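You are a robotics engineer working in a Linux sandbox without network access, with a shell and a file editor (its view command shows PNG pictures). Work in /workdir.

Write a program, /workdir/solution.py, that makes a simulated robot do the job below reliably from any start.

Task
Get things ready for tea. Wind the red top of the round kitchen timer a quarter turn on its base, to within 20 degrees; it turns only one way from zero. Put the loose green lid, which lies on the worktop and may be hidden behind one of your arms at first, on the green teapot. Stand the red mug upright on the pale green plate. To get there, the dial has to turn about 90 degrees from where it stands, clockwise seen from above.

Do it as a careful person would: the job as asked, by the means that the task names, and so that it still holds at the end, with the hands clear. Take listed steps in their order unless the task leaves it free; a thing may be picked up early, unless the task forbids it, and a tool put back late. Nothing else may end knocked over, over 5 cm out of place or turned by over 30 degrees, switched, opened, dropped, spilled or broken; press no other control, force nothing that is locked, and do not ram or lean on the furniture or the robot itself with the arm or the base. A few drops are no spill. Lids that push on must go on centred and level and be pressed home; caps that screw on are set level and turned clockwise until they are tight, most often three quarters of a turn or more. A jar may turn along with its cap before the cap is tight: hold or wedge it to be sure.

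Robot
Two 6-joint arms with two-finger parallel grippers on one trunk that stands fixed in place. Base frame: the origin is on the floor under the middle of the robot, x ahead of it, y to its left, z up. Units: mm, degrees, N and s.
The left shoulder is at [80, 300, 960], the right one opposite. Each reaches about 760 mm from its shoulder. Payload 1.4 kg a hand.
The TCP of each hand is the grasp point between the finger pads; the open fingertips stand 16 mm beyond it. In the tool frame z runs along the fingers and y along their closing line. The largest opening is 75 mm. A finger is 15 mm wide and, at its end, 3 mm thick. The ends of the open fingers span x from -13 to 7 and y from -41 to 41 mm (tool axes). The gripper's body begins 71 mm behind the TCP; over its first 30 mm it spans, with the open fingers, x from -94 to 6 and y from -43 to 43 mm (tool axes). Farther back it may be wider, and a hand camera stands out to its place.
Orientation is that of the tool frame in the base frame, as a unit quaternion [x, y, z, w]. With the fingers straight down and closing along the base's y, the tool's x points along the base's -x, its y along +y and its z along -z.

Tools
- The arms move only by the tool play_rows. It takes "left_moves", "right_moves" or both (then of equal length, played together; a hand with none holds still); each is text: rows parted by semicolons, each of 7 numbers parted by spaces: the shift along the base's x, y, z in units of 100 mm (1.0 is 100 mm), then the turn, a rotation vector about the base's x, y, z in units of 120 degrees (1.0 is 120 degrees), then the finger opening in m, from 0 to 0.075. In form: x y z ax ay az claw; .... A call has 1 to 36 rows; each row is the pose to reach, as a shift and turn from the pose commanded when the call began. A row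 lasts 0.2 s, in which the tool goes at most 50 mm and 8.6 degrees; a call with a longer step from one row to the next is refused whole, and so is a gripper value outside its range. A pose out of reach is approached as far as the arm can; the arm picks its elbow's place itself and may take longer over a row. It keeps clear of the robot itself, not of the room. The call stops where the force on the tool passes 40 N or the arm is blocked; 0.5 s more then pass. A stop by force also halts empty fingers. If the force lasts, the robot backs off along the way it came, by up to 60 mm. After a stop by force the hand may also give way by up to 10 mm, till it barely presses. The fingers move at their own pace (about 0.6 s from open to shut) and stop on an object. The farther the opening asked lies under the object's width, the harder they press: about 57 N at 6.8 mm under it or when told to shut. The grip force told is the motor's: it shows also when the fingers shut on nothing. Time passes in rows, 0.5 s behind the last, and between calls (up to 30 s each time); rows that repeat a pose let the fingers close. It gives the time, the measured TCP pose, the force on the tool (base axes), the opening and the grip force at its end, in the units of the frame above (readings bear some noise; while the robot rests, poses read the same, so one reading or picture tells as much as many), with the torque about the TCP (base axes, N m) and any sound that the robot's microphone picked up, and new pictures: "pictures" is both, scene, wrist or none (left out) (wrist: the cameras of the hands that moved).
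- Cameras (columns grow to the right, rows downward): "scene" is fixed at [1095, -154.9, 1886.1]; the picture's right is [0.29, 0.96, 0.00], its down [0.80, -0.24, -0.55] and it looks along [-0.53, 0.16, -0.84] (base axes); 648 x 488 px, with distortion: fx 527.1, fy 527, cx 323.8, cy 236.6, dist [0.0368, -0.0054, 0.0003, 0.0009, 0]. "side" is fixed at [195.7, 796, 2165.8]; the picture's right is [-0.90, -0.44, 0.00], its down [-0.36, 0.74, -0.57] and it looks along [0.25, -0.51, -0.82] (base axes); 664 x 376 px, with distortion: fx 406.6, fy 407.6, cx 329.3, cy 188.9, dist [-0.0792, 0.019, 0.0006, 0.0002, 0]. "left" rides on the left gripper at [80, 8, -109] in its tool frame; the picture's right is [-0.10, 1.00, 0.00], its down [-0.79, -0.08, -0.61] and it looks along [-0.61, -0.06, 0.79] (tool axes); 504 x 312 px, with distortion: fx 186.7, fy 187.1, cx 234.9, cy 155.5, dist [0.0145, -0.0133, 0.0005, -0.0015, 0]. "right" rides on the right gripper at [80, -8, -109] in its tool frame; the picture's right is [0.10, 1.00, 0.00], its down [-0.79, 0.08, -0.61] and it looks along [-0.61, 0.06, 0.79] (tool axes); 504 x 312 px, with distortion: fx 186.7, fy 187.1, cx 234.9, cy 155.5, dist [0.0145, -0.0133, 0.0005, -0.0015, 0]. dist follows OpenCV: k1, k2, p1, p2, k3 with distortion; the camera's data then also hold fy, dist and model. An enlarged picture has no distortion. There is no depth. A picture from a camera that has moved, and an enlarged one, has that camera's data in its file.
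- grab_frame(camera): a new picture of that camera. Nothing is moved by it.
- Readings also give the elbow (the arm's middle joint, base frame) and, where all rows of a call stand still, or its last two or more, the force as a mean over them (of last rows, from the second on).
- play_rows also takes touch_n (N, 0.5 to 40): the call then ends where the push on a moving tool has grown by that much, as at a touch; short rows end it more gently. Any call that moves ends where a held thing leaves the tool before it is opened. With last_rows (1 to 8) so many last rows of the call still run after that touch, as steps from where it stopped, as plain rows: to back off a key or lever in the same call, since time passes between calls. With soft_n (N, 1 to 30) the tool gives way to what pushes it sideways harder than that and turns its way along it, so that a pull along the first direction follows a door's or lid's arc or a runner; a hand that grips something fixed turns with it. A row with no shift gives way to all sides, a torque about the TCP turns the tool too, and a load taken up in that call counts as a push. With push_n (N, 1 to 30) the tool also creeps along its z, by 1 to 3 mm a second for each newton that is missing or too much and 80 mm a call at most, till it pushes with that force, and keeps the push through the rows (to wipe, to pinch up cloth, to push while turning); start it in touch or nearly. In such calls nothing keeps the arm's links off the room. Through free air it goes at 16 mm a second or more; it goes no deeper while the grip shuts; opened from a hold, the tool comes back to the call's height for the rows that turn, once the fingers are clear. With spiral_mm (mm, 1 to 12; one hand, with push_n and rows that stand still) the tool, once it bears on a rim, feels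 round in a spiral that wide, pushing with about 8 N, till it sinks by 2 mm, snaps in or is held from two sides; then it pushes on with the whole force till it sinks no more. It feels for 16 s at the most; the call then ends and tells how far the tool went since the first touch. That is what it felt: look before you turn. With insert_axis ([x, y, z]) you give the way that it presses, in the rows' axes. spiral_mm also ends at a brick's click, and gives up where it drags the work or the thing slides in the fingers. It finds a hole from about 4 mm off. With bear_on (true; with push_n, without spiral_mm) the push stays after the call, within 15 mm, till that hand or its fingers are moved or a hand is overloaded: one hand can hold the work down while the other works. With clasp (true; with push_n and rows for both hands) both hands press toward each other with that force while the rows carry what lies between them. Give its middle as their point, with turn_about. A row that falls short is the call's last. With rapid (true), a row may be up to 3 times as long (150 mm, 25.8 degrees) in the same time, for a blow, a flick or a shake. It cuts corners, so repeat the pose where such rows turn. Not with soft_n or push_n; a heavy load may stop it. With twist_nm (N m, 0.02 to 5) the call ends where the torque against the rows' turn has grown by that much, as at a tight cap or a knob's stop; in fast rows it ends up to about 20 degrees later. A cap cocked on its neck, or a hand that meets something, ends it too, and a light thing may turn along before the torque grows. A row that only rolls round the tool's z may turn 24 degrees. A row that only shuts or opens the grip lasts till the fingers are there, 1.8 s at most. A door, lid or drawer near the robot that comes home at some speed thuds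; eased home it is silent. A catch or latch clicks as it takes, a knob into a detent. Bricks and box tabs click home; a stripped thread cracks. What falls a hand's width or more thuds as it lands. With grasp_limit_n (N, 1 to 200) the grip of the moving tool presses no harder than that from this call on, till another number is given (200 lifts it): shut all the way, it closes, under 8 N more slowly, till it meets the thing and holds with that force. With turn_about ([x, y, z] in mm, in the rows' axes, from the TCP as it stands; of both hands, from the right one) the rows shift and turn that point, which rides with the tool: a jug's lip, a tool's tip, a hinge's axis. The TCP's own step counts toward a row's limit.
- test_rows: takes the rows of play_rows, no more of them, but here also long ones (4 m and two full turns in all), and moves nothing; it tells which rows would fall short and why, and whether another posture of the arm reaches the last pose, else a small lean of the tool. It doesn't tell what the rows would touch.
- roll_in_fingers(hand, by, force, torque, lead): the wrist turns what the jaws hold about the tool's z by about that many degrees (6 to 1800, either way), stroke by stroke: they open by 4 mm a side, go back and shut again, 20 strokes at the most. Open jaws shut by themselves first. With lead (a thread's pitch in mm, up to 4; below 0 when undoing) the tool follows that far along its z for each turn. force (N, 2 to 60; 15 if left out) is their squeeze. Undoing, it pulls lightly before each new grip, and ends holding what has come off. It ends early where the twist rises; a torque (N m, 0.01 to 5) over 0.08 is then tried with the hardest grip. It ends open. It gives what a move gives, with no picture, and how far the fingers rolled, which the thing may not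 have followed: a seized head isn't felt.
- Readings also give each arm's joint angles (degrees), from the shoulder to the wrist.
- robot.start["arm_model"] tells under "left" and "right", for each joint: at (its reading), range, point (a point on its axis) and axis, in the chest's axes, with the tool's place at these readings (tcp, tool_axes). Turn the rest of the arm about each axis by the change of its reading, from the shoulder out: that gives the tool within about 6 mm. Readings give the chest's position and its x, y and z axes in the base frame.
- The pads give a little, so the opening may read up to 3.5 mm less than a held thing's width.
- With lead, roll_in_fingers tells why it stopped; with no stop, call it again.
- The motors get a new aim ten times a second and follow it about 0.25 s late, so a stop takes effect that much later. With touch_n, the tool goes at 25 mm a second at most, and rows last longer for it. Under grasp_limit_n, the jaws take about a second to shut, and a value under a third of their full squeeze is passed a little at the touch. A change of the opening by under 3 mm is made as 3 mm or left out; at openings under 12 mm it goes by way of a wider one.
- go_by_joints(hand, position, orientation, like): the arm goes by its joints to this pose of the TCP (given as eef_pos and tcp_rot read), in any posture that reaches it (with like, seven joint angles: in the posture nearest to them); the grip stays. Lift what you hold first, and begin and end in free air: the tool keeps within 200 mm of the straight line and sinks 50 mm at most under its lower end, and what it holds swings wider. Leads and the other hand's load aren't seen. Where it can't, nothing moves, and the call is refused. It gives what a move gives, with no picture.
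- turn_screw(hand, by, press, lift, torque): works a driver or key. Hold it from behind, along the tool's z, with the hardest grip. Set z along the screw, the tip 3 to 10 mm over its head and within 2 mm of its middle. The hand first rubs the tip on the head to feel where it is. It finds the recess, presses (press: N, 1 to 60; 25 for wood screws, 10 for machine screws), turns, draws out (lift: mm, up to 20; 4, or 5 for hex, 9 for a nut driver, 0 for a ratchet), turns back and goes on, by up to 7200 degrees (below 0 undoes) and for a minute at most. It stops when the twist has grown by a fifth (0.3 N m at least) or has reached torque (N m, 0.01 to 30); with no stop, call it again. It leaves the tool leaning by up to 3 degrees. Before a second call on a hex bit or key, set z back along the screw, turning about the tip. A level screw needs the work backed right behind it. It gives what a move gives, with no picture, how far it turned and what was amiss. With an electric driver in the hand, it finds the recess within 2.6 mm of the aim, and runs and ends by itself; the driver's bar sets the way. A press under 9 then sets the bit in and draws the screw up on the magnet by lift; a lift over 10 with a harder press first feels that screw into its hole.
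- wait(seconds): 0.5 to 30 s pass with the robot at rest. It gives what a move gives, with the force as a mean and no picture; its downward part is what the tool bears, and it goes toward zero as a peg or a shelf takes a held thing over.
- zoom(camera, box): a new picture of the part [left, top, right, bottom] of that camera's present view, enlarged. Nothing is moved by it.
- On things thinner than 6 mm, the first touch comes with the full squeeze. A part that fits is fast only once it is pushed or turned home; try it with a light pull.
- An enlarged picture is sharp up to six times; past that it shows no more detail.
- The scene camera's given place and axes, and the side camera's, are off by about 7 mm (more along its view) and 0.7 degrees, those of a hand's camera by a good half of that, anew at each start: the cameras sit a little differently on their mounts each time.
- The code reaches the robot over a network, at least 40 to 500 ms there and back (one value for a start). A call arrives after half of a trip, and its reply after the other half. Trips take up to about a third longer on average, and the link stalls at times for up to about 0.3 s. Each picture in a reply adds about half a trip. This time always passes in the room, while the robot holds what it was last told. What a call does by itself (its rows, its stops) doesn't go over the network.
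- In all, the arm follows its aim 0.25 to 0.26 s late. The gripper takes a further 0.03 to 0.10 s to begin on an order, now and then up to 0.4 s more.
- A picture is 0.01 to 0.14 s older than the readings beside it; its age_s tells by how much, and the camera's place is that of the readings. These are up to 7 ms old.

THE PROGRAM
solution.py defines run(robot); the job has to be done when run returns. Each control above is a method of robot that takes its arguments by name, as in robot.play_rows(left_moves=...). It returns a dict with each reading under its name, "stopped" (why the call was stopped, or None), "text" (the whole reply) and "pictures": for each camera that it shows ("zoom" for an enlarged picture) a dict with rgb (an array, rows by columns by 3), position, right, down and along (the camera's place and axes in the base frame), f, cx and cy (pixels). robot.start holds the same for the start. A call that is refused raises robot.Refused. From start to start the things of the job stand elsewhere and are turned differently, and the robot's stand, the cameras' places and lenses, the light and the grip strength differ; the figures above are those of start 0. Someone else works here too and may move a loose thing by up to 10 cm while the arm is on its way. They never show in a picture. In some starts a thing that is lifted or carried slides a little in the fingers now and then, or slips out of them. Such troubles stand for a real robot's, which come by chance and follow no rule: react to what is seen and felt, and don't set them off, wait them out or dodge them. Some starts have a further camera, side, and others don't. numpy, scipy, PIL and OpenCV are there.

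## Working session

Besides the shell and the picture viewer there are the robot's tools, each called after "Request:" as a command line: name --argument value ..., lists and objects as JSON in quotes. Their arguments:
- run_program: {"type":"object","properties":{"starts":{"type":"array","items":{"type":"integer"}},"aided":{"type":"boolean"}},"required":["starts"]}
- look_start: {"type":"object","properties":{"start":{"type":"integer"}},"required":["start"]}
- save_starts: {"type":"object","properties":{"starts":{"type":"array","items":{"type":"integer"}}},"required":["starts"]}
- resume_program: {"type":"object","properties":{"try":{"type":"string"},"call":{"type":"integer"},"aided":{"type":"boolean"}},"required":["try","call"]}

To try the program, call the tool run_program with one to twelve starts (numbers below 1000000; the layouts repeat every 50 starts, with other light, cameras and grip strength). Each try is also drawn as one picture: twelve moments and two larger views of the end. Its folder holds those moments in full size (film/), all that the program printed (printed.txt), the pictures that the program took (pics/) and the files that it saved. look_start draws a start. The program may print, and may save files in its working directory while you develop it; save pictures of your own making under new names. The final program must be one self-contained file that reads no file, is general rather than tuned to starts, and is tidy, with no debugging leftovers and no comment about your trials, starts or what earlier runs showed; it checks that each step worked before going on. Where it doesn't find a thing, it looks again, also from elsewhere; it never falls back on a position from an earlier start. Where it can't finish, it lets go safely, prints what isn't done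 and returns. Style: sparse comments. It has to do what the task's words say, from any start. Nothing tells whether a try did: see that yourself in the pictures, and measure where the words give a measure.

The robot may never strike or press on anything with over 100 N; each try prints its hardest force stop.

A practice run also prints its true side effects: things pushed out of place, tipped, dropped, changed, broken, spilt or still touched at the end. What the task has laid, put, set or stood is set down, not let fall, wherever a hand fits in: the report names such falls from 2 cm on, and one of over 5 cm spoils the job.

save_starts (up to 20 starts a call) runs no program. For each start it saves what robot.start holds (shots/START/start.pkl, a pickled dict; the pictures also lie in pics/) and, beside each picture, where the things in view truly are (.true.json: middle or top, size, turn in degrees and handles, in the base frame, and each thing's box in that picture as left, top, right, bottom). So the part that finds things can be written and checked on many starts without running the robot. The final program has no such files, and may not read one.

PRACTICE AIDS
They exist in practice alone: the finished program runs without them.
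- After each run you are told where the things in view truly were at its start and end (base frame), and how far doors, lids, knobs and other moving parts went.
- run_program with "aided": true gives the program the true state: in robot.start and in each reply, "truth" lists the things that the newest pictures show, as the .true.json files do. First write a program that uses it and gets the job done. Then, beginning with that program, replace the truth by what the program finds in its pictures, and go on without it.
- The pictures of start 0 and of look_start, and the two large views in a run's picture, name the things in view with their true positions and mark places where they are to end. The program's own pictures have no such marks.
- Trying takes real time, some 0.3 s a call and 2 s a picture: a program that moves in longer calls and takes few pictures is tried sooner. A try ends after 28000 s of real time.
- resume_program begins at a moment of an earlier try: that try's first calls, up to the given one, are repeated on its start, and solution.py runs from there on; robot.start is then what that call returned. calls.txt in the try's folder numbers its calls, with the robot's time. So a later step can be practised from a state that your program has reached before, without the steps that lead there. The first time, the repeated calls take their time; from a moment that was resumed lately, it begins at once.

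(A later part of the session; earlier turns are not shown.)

```bash
cd /workdir; md5sum solution.py; wc -l solution.py; ls runs | tail -12; for d in runs/054_start4*; do echo "== $d"; wc -l < $d/calls.txt; grep -i -c "left the tool\|stopped" $d/calls.txt; cat $d/printed.txt | head -20; done; ls runs/054_start40; head -20 runs/054_start40/calls.txt | cut -c1-200
```

```text
19beb2fd1ffc68ebb57453e34e037043  solution.py
1480 solution.py
053_start200
053_start201
054_start40
054_start41
054_start42
054_start43
054_start44
054_start45
054_start46
054_start47
054_start48
054_start49
== runs/054_start40
178
0
== runs/054_start41
148
0
== runs/054_start42
122
0
== runs/054_start43
116
0
== runs/054_start44
145
0
== runs/054_start45
106
0
== runs/054_start46
141
0
== runs/054_start47
101
0
== runs/054_start48
127
0
== runs/054_start49
145
0
calls.txt
film
film.png
pics
printed.txt
solution.py
1 2.1 s play_rows
2 3.5 s go_by_joints
3 3.6 s zoom
4 5.8 s play_rows
5 7.2 s go_by_joints
6 7.4 s zoom
7 7.6 s grab_frame
8 8.1 s zoom
9 8.6 s zoom
10 9.4 s zoom
11 9.8 s zoom
12 10.5 s zoom
13 11.1 s zoom
14 11.8 s zoom
15 12.2 s zoom
16 16.0 s play_rows
17 16.2 s grab_frame
18 16.7 s zoom
19 17.1 s zoom
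20 18.6 s wait
```

View /workdir/runs/054_start40/film.png

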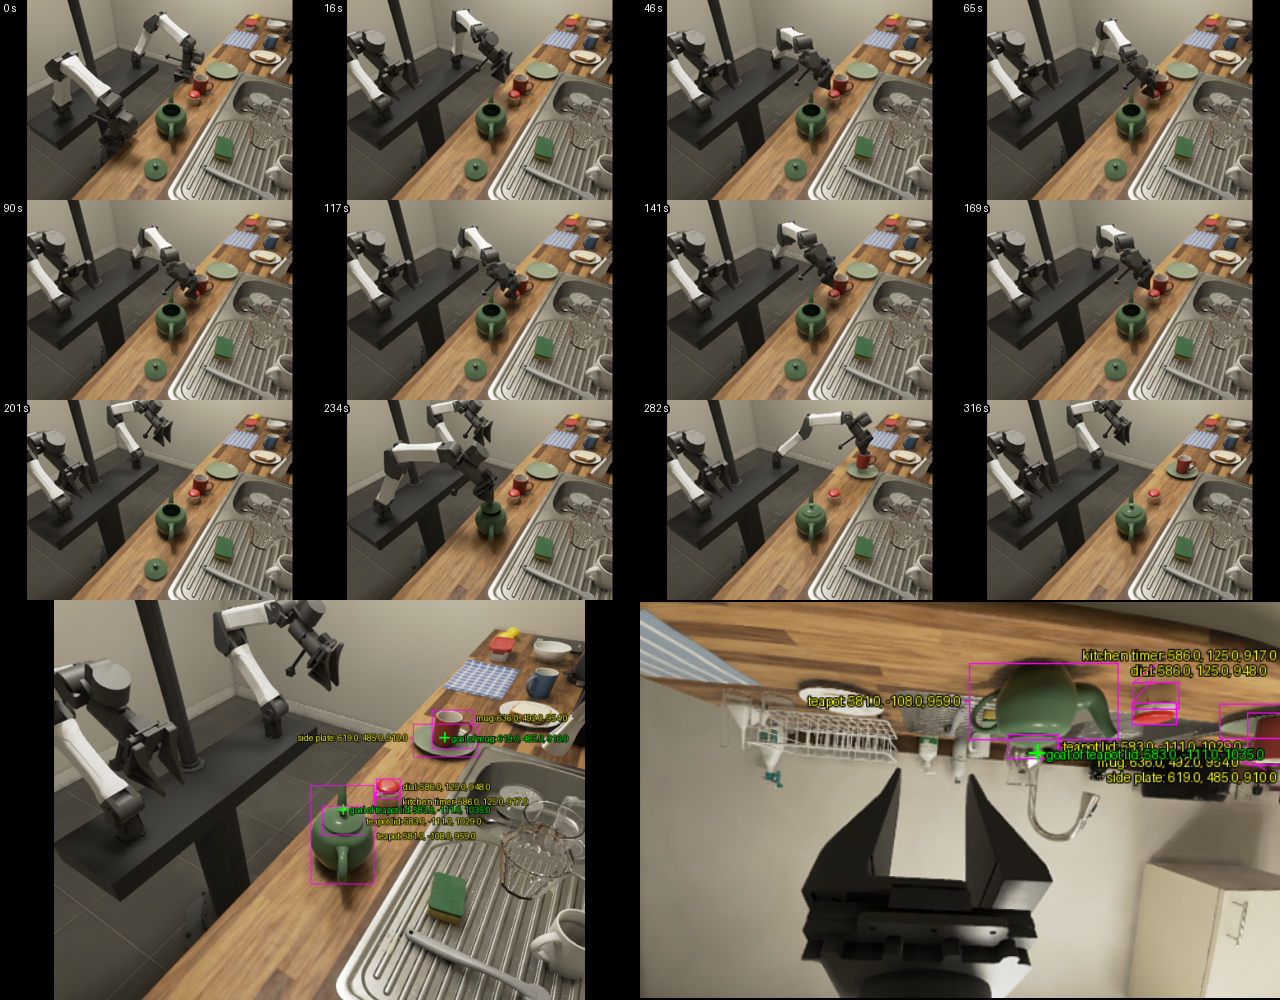

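View /workdir/runs/054_start42/film.png

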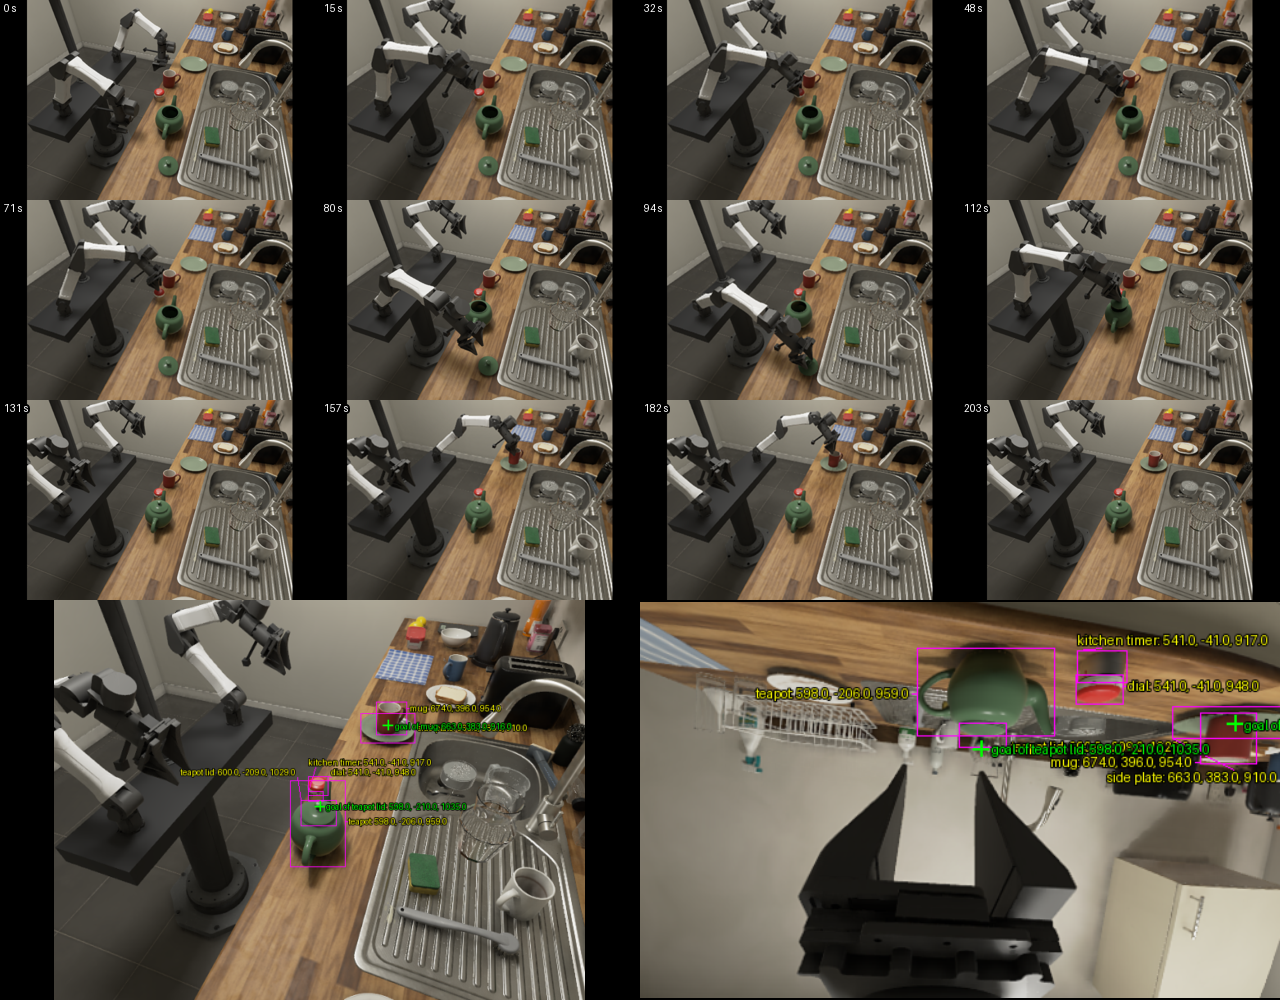

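```bash
cd /workdir; for s in 40 41 42 44 46 49; do echo "== $s"; awk '{printf "%s:%s ", $1, $4} END {print ""}' runs/054_start$s/calls.txt | sed 's/play_rows/P/g; s/zoom/z/g; s/grab_frame/g/g; s/go_by_joints/J/g; s/wait/w/g; s/test_rows/t/g'; done; ls runs/054_start40/pics | head -80; ls runs/054_start40/film
```

```text
== 40
1:P 2:J 3:z 4:P 5:J 6:z 7:g 8:z 9:z 10:z 11:z 12:z 13:z 14:z 15:z 16:P 17:g 18:z 19:z 20:w 21:z 22:P 23:z 24:P 25:z 26:z 27:P 28:P 29:P 30:P 31:z 32:z 33:P 34:g 35:z 36:P 37:z 38:P 39:z 40:P 41:z 42:z 43:P 44:P 45:P 46:P 47:z 48:z 49:P 50:g 51:z 52:P 53:z 54:P 55:z 56:P 57:P 58:z 59:z 60:P 61:P 62:P 63:P 64:z 65:z 66:P 67:g 68:z 69:P 70:z 71:P 72:P 73:P 74:z 75:z 76:P 77:P 78:P 79:P 80:z 81:z 82:P 83:g 84:z 85:P 86:z 87:P 88:P 89:z 90:z 91:P 92:P 93:P 94:P 95:z 96:z 97:P 98:g 99:z 100:P 101:z 102:P 103:z 104:P 105:P 106:z 107:z 108:P 109:P 110:P 111:P 112:z 113:z 114:P 115:P 116:g 117:z 118:P 119:g 120:z 121:w 122:z 123:z 124:P 125:z 126:P 127:P 128:z 129:P 130:P 131:z 132:P 133:P 134:z 135:P 136:g 137:z 138:z 139:P 140:z 141:z 142:P 143:P 144:P 145:P 146:z 147:P 148:P 149:g 150:P 151:g 152:z 153:w 154:z 155:P 156:z 157:P 158:z 159:P 160:P 161:z 162:P 163:g 164:z 165:z 166:P 167:P 168:z 169:z 170:P 171:P 172:P 173:P 174:z 175:P 176:P 177:g 178:z 
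== 41
1:P 2:J 3:z 4:P 5:J 6:z 7:g 8:z 9:z 10:z 11:z 12:z 13:z 14:z 15:P 16:g 17:z 18:z 19:w 20:z 21:P 22:z 23:P 24:z 25:z 26:P 27:P 28:P 29:P 30:z 31:z 32:P 33:g 34:z 35:P 36:z 37:P 38:z 39:z 40:P 41:P 42:P 43:P 44:z 45:z 46:P 47:g 48:z 49:z 50:P 51:P 52:g 53:z 54:z 55:w 56:z 57:z 58:P 59:z 60:P 61:z 62:P 63:P 64:z 65:P 66:z 67:P 68:P 69:z 70:P 71:P 72:J 73:P 74:P 75:g 76:z 77:z 78:P 79:g 80:z 81:z 82:z 83:P 84:z 85:P 86:z 87:P 88:P 89:z 90:P 91:P 92:z 93:P 94:g 95:z 96:z 97:P 98:z 99:z 100:P 101:P 102:P 103:z 104:z 105:P 106:P 107:P 108:P 109:z 110:P 111:P 112:g 113:z 114:P 115:g 116:z 117:z 118:P 119:z 120:P 121:z 122:z 123:P 124:P 125:P 126:z 127:P 128:g 129:z 130:z 131:z 132:P 133:P 134:P 135:z 136:z 137:P 138:z 139:z 140:P 141:P 142:P 143:P 144:z 145:P 146:P 147:g 148:z 
== 42
1:P 2:J 3:z 4:P 5:J 6:z 7:g 8:z 9:z 10:z 11:z 12:z 13:z 14:z 15:P 16:g 17:z 18:w 19:z 20:P 21:z 22:P 23:z 24:z 25:P 26:P 27:P 28:P 29:z 30:z 31:P 32:g 33:z 34:P 35:z 36:P 37:z 38:P 39:P 40:P 41:z 42:z 43:P 44:P 45:P 46:P 47:z 48:z 49:P 50:P 51:g 52:z 53:P 54:g 55:z 56:P 57:g 58:z 59:z 60:P 61:z 62:P 63:z 64:z 65:z 66:P 67:P 68:P 69:z 70:P 71:g 72:z 73:z 74:P 75:z 76:z 77:P 78:P 79:P 80:P 81:z 82:P 83:P 84:g 85:z 86:P 87:g 88:z 89:z 90:w 91:z 92:P 93:z 94:P 95:z 96:P 97:P 98:z 99:P 100:P 101:z 102:P 103:g 104:z 105:z 106:z 107:P 108:P 109:P 110:z 111:z 112:P 113:P 114:P 115:P 116:P 117:z 118:P 119:P 120:P 121:g 122:z 
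== 44
1:P 2:J 3:z 4:P 5:J 6:z 7:g 8:z 9:z 10:z 11:z 12:z 13:z 14:z 15:P 16:g 17:z 18:z 19:w 20:z 21:P 22:z 23:P 24:z 25:z 26:P 27:P 28:P 29:P 30:z 31:z 32:P 33:g 34:z 35:z 36:P 37:z 38:P 39:z 40:z 41:P 42:P 43:P 44:P 45:z 46:z 47:P 48:P 49:g 50:z 51:P 52:g 53:z 54:z 55:z 56:z 57:w 58:z 59:z 60:P 61:g 62:z 63:z 64:z 65:z 66:z 67:z 68:P 69:g 70:z 71:z 72:z 73:z 74:z 75:z 76:P 77:z 78:P 79:z 80:P 81:P 82:z 83:P 84:P 85:P 86:z 87:P 88:P 89:g 90:z 91:z 92:z 93:P 94:z 95:z 96:P 97:z 98:z 99:P 100:P 101:z 102:z 103:P 104:P 105:P 106:z 107:z 108:P 109:P 110:P 111:P 112:z 113:P 114:P 115:g 116:z 117:P 118:g 119:z 120:P 121:z 122:P 123:P 124:P 125:z 126:P 127:P 128:z 129:P 130:g 131:z 132:z 133:z 134:P 135:P 136:z 137:z 138:P 139:P 140:P 141:P 142:z 143:P 144:g 145:z 
== 46
1:P 2:J 3:z 4:P 5:J 6:z 7:g 8:z 9:z 10:z 11:z 12:z 13:z 14:z 15:P 16:g 17:z 18:w 19:z 20:P 21:z 22:P 23:z 24:z 25:P 26:P 27:P 28:P 29:z 30:z 31:P 32:g 33:z 34:z 35:z 36:z 37:P 38:z 39:P 40:z 41:z 42:P 43:P 44:P 45:P 46:z 47:z 48:P 49:P 50:g 51:z 52:z 53:z 54:z 55:P 56:z 57:z 58:w 59:z 60:z 61:P 62:g 63:z 64:z 65:z 66:z 67:z 68:z 69:z 70:P 71:g 72:z 73:z 74:z 75:z 76:z 77:w 78:z 79:z 80:z 81:P 82:z 83:P 84:z 85:P 86:z 87:P 88:P 89:z 90:P 91:g 92:z 93:z 94:P 95:z 96:z 97:P 98:z 99:z 100:P 101:P 102:P 103:P 104:z 105:P 106:P 107:g 108:z 109:P 110:g 111:z 112:z 113:w 114:z 115:P 116:z 117:P 118:z 119:P 120:z 121:P 122:P 123:z 124:P 125:g 126:z 127:z 128:z 129:P 130:P 131:P 132:z 133:z 134:P 135:P 136:P 137:P 138:z 139:P 140:g 141:z 
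== 49
1:P 2:J 3:z 4:P 5:J 6:z 7:g 8:z 9:z 10:z 11:z 12:z 13:z 14:z 15:P 16:g 17:z 18:w 19:z 20:P 21:z 22:P 23:z 24:z 25:P 26:P 27:P 28:P 29:z 30:z 31:P 32:g 33:z 34:P 35:z 36:P 37:z 38:z 39:P 40:P 41:P 42:P 43:z 44:z 45:P 46:g 47:z 48:P 49:z 50:P 51:z 52:z 53:P 54:P 55:P 56:P 57:z 58:z 59:P 60:g 61:z 62:z 63:P 64:g 65:z 66:z 67:z 68:w 69:z 70:P 71:P 72:g 73:z 74:z 75:z 76:P 77:z 78:z 79:w 80:z 81:z 82:P 83:g 84:z 85:z 86:P 87:z 88:P 89:z 90:P 91:P 92:z 93:P 94:g 95:z 96:z 97:z 98:P 99:z 100:z 101:P 102:z 103:z 104:P 105:P 106:P 107:P 108:z 109:P 110:P 111:g 112:z 113:P 114:g 115:z 116:z 117:P 118:z 119:P 120:z 121:P 122:z 123:P 124:P 125:z 126:P 127:g 128:z 129:z 130:z 131:P 132:P 133:P 134:z 135:z 136:P 137:P 138:P 139:P 140:P 141:z 142:P 143:P 144:g 145:z 
000_left.json
000_left.png
000_right.json
000_right.png
000_scene.json
000_scene.png
000_side.json
000_side.png
003_zoom.json
003_zoom.png
007_zoom.json
007_zoom.png
008_scene.json
008_scene.png
009_zoom.json
009_zoom.png
010_zoom.json
010_zoom.png
011_zoom.json
011_zoom.png
012_zoom.json
012_zoom.png
013_zoom.json
013_zoom.png
014_zoom.json
014_zoom.png
015_zoom.json
015_zoom.png
016_zoom.json
016_zoom.png
019_scene.json
019_scene.png
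020_zoom.json
020_zoom.png
021_zoom.json
021_zoom.png
023_zoom.json
023_zoom.png
026_zoom.json
026_zoom.png
028_zoom.json
028_zoom.png
029_zoom.json
029_zoom.png
036_zoom.json
036_zoom.png
037_zoom.json
037_zoom.png
040_scene.json
040_scene.png
041_zoom.json
041_zoom.png
043_zoom.json
043_zoom.png
046_zoom.json
046_zoom.png
048_zoom.json
048_zoom.png
049_zoom.json
049_zoom.png
056_zoom.json
056_zoom.png
057_zoom.json
057_zoom.png
060_scene.json
060_scene.png
061_zoom.json
061_zoom.png
063_zoom.json
063_zoom.png
066_zoom.json
066_zoom.png
070_zoom.json
070_zoom.png
071_zoom.json
071_zoom.png
077_zoom.json
077_zoom.png
078_zoom.json
078_zoom.png
00_0s.png
01_16s.png
02_46s.png
03_65s.png
04_90s.png
05_117s.png
06_141s.png
07_169s.png
08_201s.png
09_234s.png
10_282s.png
11_316s.png
```

```bash
cd /workdir; mkdir -p sheets; cat > /tmp/sheet.py <<'EOF'
import sys, glob, os, json
from PIL import Image, ImageDraw
d, out, lo, hi = sys.argv[1], sys.argv[2], int(sys.argv[3]), int(sys.argv[4])
fs = [f for f in sorted(glob.glob(d + '/pics/*.png')) if lo <= int(os.path.basename(f)[:3]) <= hi]
W, H, C = 300, 220, 6
R = (len(fs) + C - 1) // C
S = Image.new('RGB', (W * C, H * R))
for i, f in enumerate(fs):
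    im = Image.open(f).convert('RGB'); im.thumbnail((W, H))
    ImageDraw.Draw(im).text((3, 3), os.path.basename(f)[:-4], fill=(255, 255, 0))
    S.paste(im, (W * (i % C), H * (i // C)))
S.save(out); print(len(fs), S.size)
EOF
for s in 41 42 44 46 49; do echo $s; ls runs/054_start$s/pics/*.png | xargs -n1 basename | tr '\n' ' ' | sed 's/\.png//g; s/_zoom/z/g'; echo; done; sed -n 44,60p runs/054_start42/calls.txt
```

```text
41
000_left 000_right 000_scene 000_side 003z 007z 008_scene 009z 010z 011z 012z 013z 014z 015z 018_scene 019z 020z 022z 024z 027z 028z 034z 035z 038_scene 039z 041z 044z 045z 051z 052z 055_scene 056z 057z 061_scene 062z 063z 065z 066z 068z 071z 075z 078z 082z 089_scene 090z 091z 093_scene 094z 095z 096z 098z 100z 104z 107z 110_scene 111z 112z 114z 115z 120z 121z 127z 131_scene 132z 134_scene 135z 136z 138z 140z 141z 146z 148_scene 149z 150z 151z 156z 157z 159z 160z 165z 169_scene 170z 
42
000_left 000_right 000_scene 000_side 003z 007z 008_scene 009z 010z 011z 012z 013z 014z 015z 018_scene 019z 021z 023z 026z 027z 033z 034z 037_scene 038z 040z 042z 048z 049z 055z 056z 061_scene 062z 064_scene 065z 067_scene 068z 069z 072z 075z 076z 077z 082z 085_scene 086z 087z 089z 090z 096z 100_scene 101z 103_scene 104z 105z 107z 109z 111z 115z 118z 121_scene 122z 123z 124z 129z 130z 137z 142_scene 143z 
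44
000_left 000_right 000_scene 000_side 003z 007z 008_scene 009z 010z 011z 012z 013z 014z 015z 018_scene 019z 020z 022z 024z 027z 028z 034z 035z 038_scene 039z 040z 042z 045z 046z 052z 053z 057_scene 058z 060_scene 061z 062z 063z 064z 066z 067z 070_scene 071z 072z 073z 074z 075z 076z 079_scene 080z 081z 082z 083z 084z 085z 087z 090z 094z 099z 103_scene 104z 105z 106z 109z 110z 112z 113z 117z 118z 123z 124z 130z 134_scene 135z 137_scene 138z 140z 145z 149z 151_scene 152z 153z 154z 157z 158z 164z 166_scene 167z 
46
000_left 000_right 000_scene 000_side 003z 007z 008_scene 009z 010z 011z 012z 013z 014z 015z 018_scene 019z 021z 023z 026z 027z 034z 035z 038_scene 039z 040z 041z 042z 044z 047z 048z 054z 055z 060_scene 061z 062z 063z 064z 066z 067z 070z 071z 074_scene 075z 076z 077z 078z 079z 080z 081z 084_scene 085z 086z 087z 088z 089z 091z 092z 094z 096z 098z 101z 105z 108_scene 109z 110z 112z 113z 116z 117z 123z 126_scene 127z 129_scene 130z 131z 133z 135z 138z 140z 144z 146_scene 147z 148z 149z 154z 155z 160z 163_scene 164z 
49
000_left 000_right 000_scene 000_side 003z 007z 008_scene 009z 010z 011z 012z 013z 014z 015z 018_scene 019z 021z 023z 026z 027z 033z 034z 037_scene 038z 040z 043z 044z 050z 051z 054_scene 055z 057z 060z 061z 067z 068z 071_scene 072z 073z 076_scene 077z 078z 079z 081z 085_scene 086z 087z 088z 090z 091z 093z 094z 097_scene 098z 099z 101z 103z 107z 110_scene 111z 112z 113z 115z 116z 119z 120z 126z 130_scene 131z 133_scene 134z 135z 137z 139z 142z 145z 148_scene 149z 150z 151z 156z 157z 164z 168_scene 169z 
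44 64.3 s play_rows
45 65.7 s play_rows
46 67.2 s play_rows
47 67.4 s zoom
48 67.6 s zoom
49 71.0 s play_rows
50 76.1 s play_rows
51 76.2 s grab_frame
52 76.4 s zoom
53 80.1 s play_rows
54 80.2 s grab_frame
55 80.5 s zoom
56 83.3 s play_rows
57 83.4 s grab_frame
58 83.6 s zoom
59 84.2 s zoom
60 89.1 s play_rows
```

```bash
cd /workdir; python3 /tmp/sheet.py runs/054_start42 sheets/f42.png 37 90; python3 /tmp/sheet.py runs/054_start41 sheets/f41.png 89 170; python3 /tmp/sheet.py runs/054_start44 sheets/f44.png 99 170
```

```text
25 (1800, 1100)
39 (1800, 1540)
30 (1800, 1100)
```

View /workdir/sheets/f42.png

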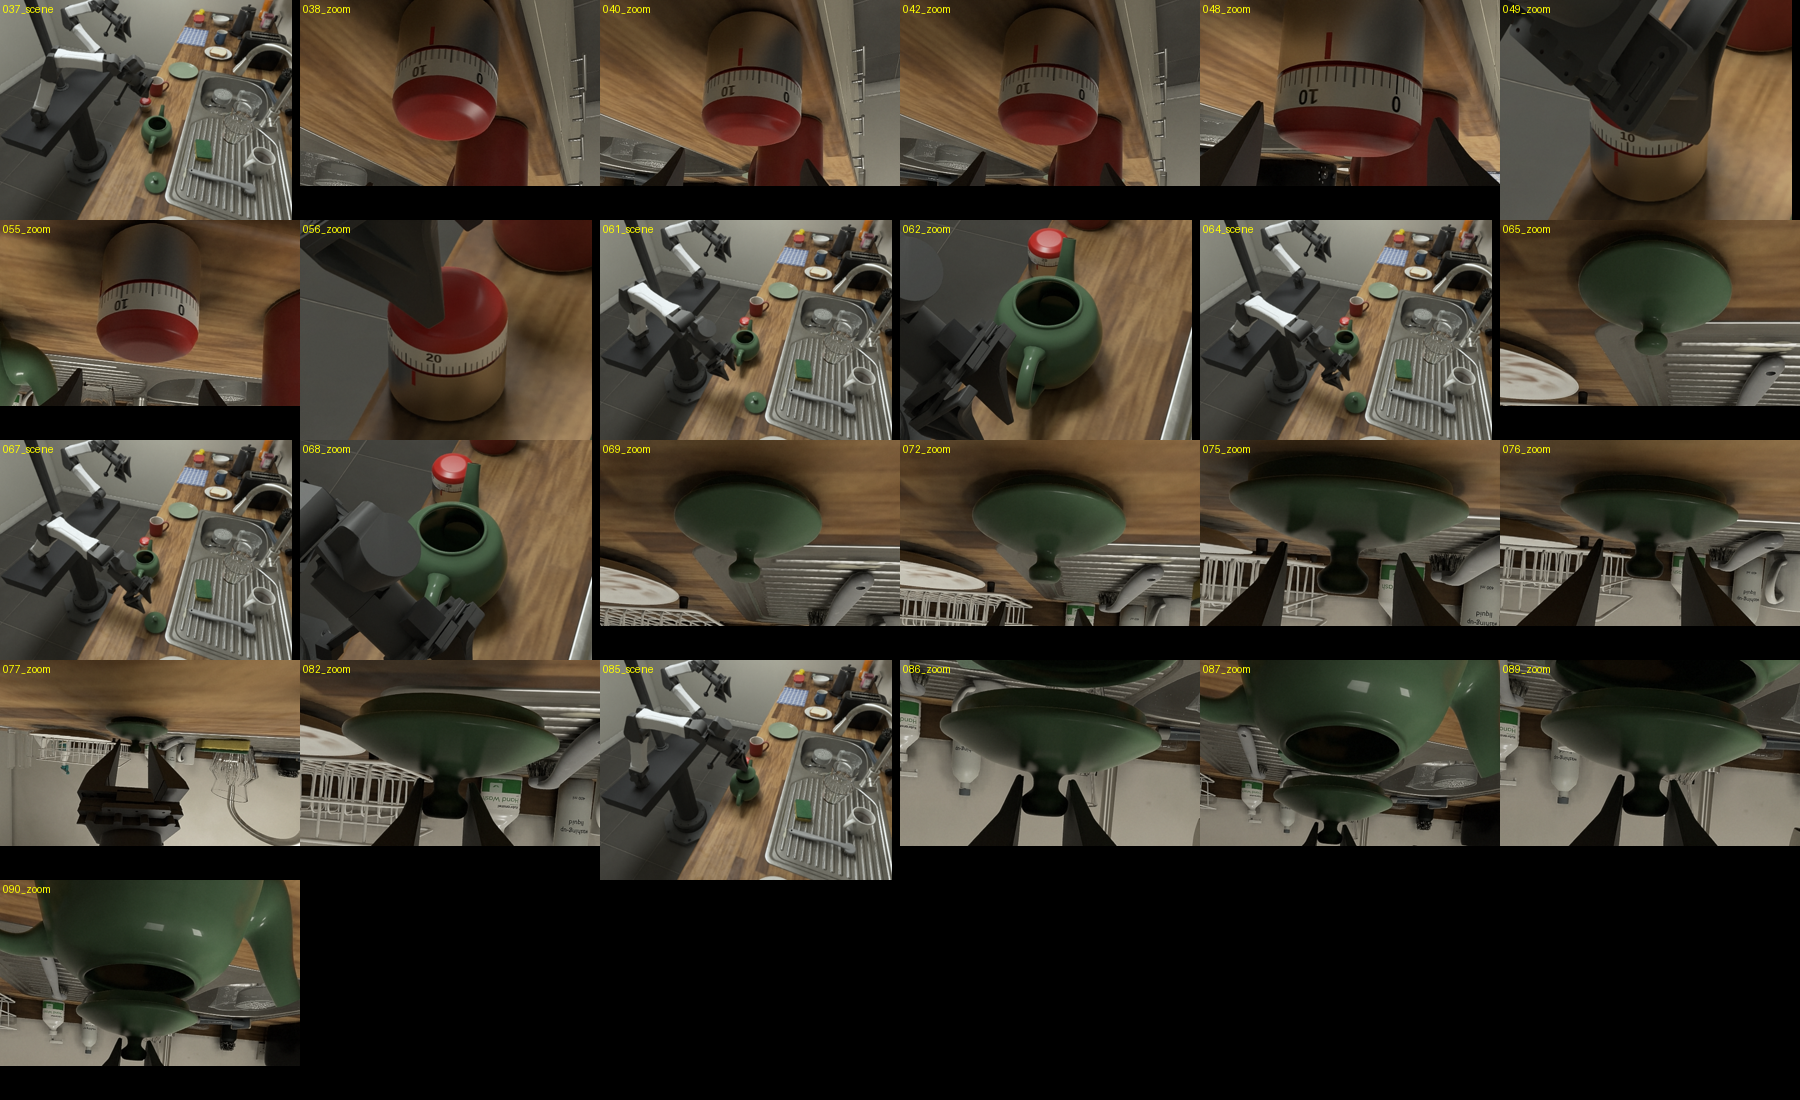

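View /workdir/sheets/f41.png

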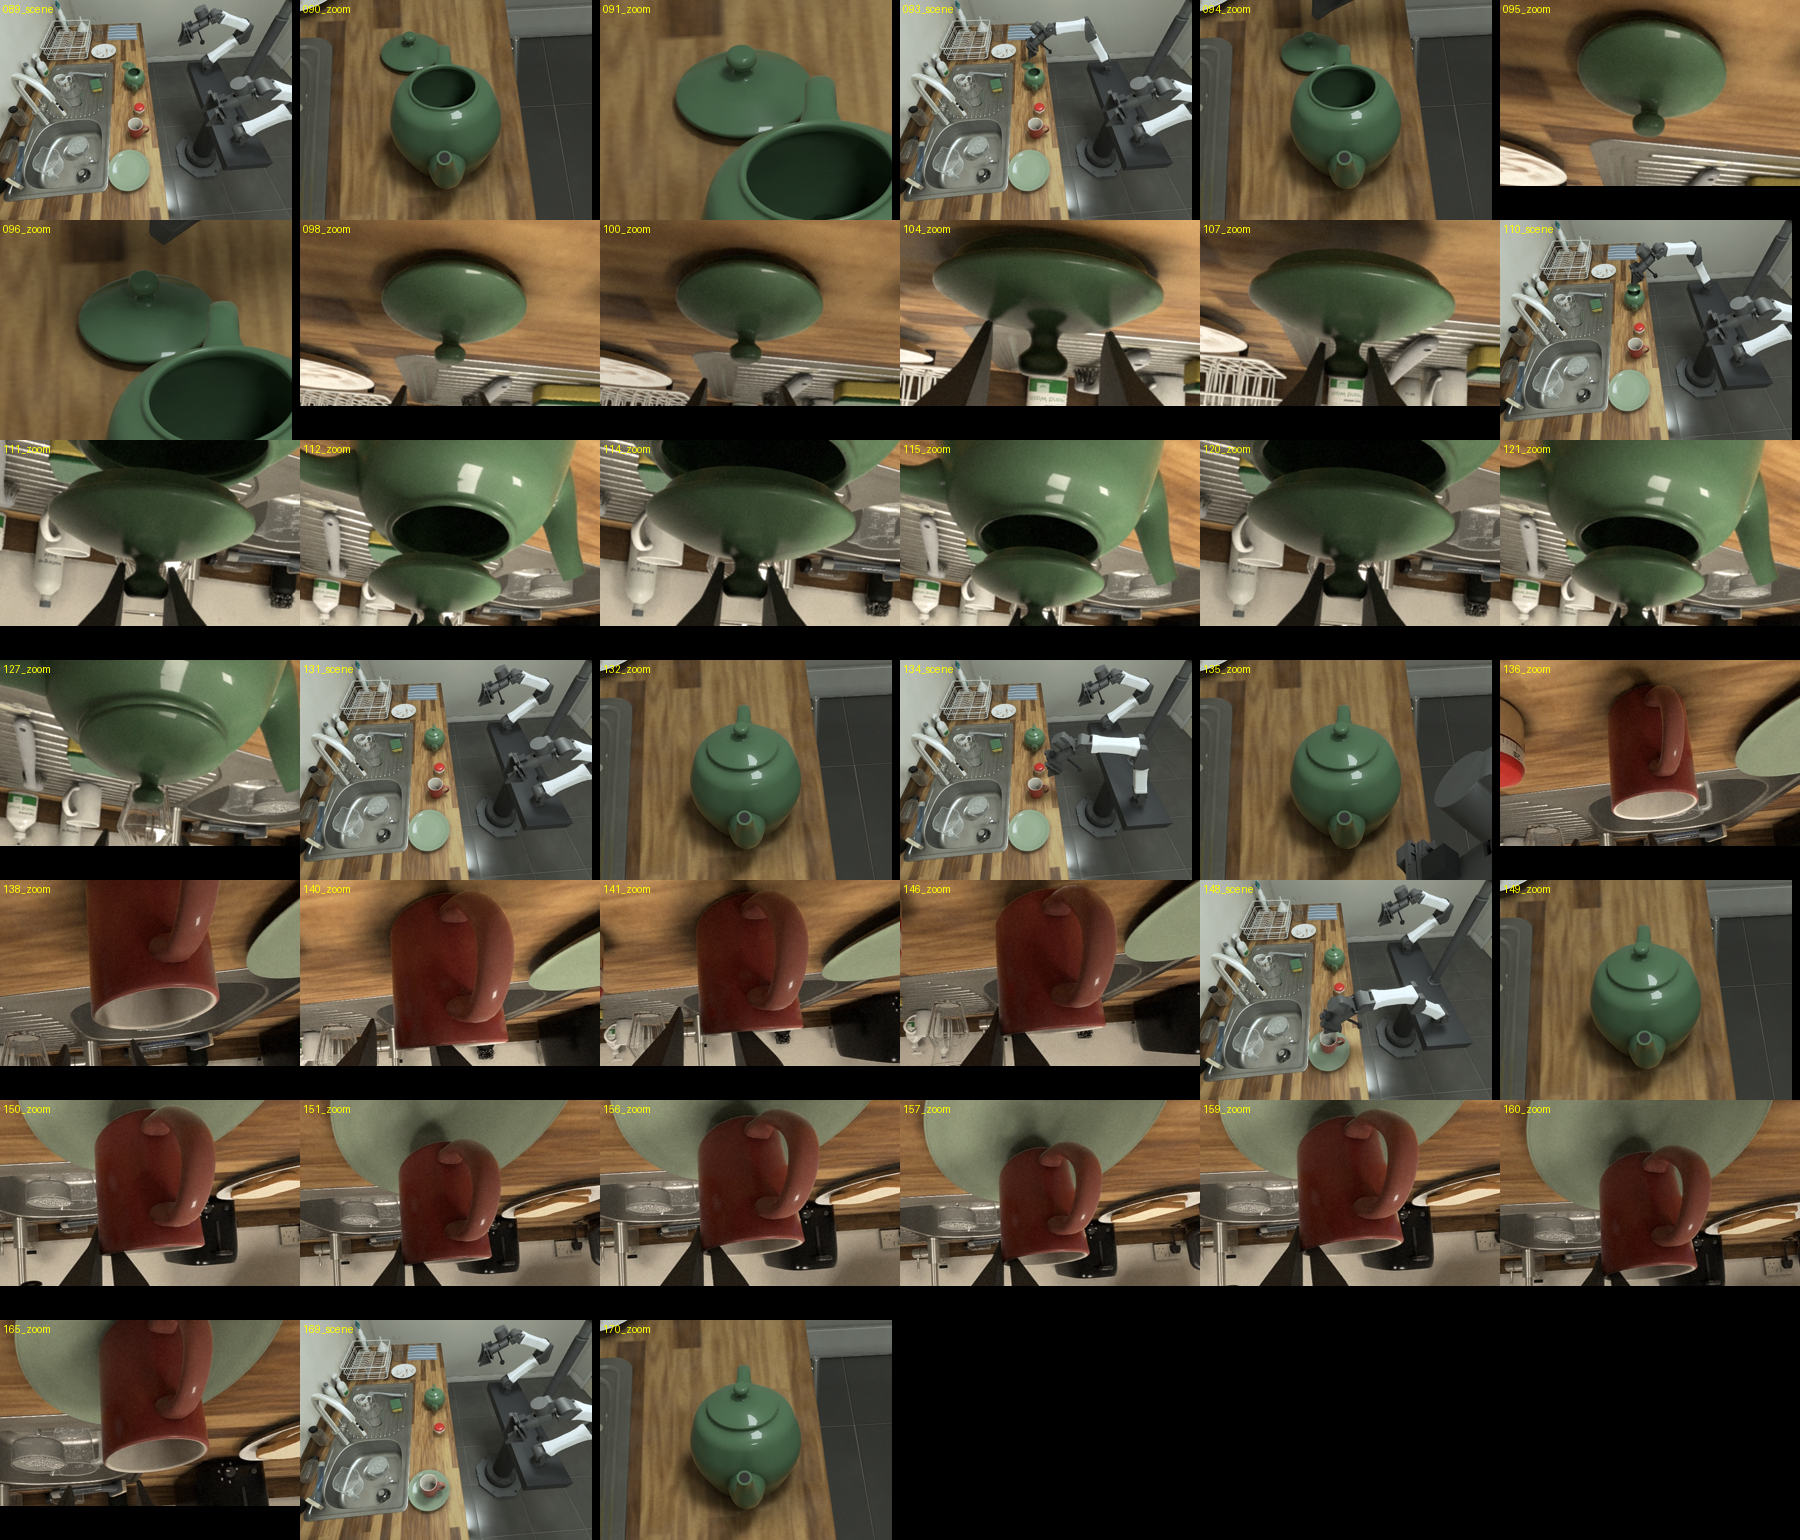

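View /workdir/sheets/f44.png

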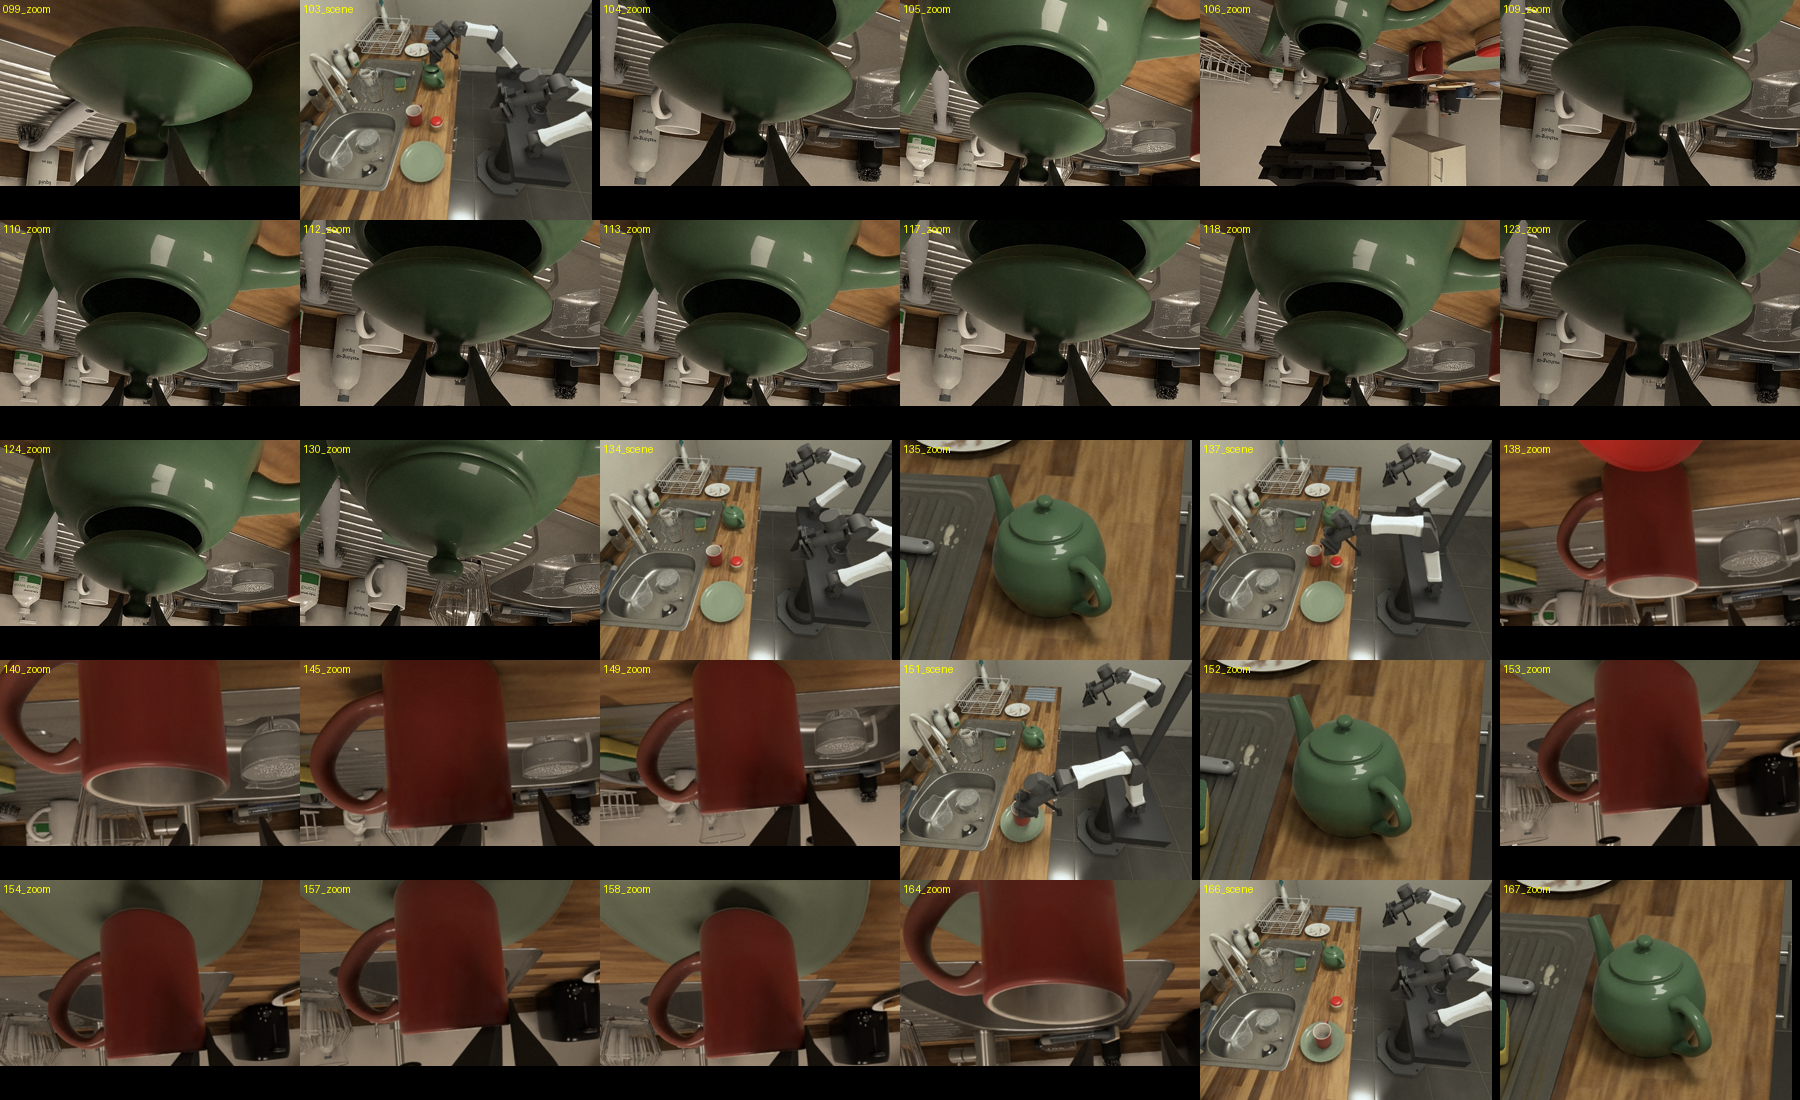

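```bash
cd /workdir; python3 /tmp/sheet.py runs/054_start41 sheets/g41.png 55 91; python3 /tmp/sheet.py runs/054_start44 sheets/g44.png 57 99; python3 /tmp/sheet.py runs/054_start46 sheets/g46.png 60 170; python3 /tmp/sheet.py runs/054_start49 sheets/g49.png 71 170; python3 - <<'EOF'
from PIL import Image
a=Image.open('/workdir/sheets/g41.png'); b=Image.open('/workdir/sheets/g44.png')
S=Image.new('RGB',(1800,a.size[1]+b.size[1]+20),(255,255,255)); S.paste(a,(0,0)); S.paste(b,(0,a.size[1]+20)); S.save('/workdir/sheets/g4144.png')
EOF
```

```text
16 (1800, 660)
27 (1800, 1100)
57 (1800, 2200)
49 (1800, 1980)
```

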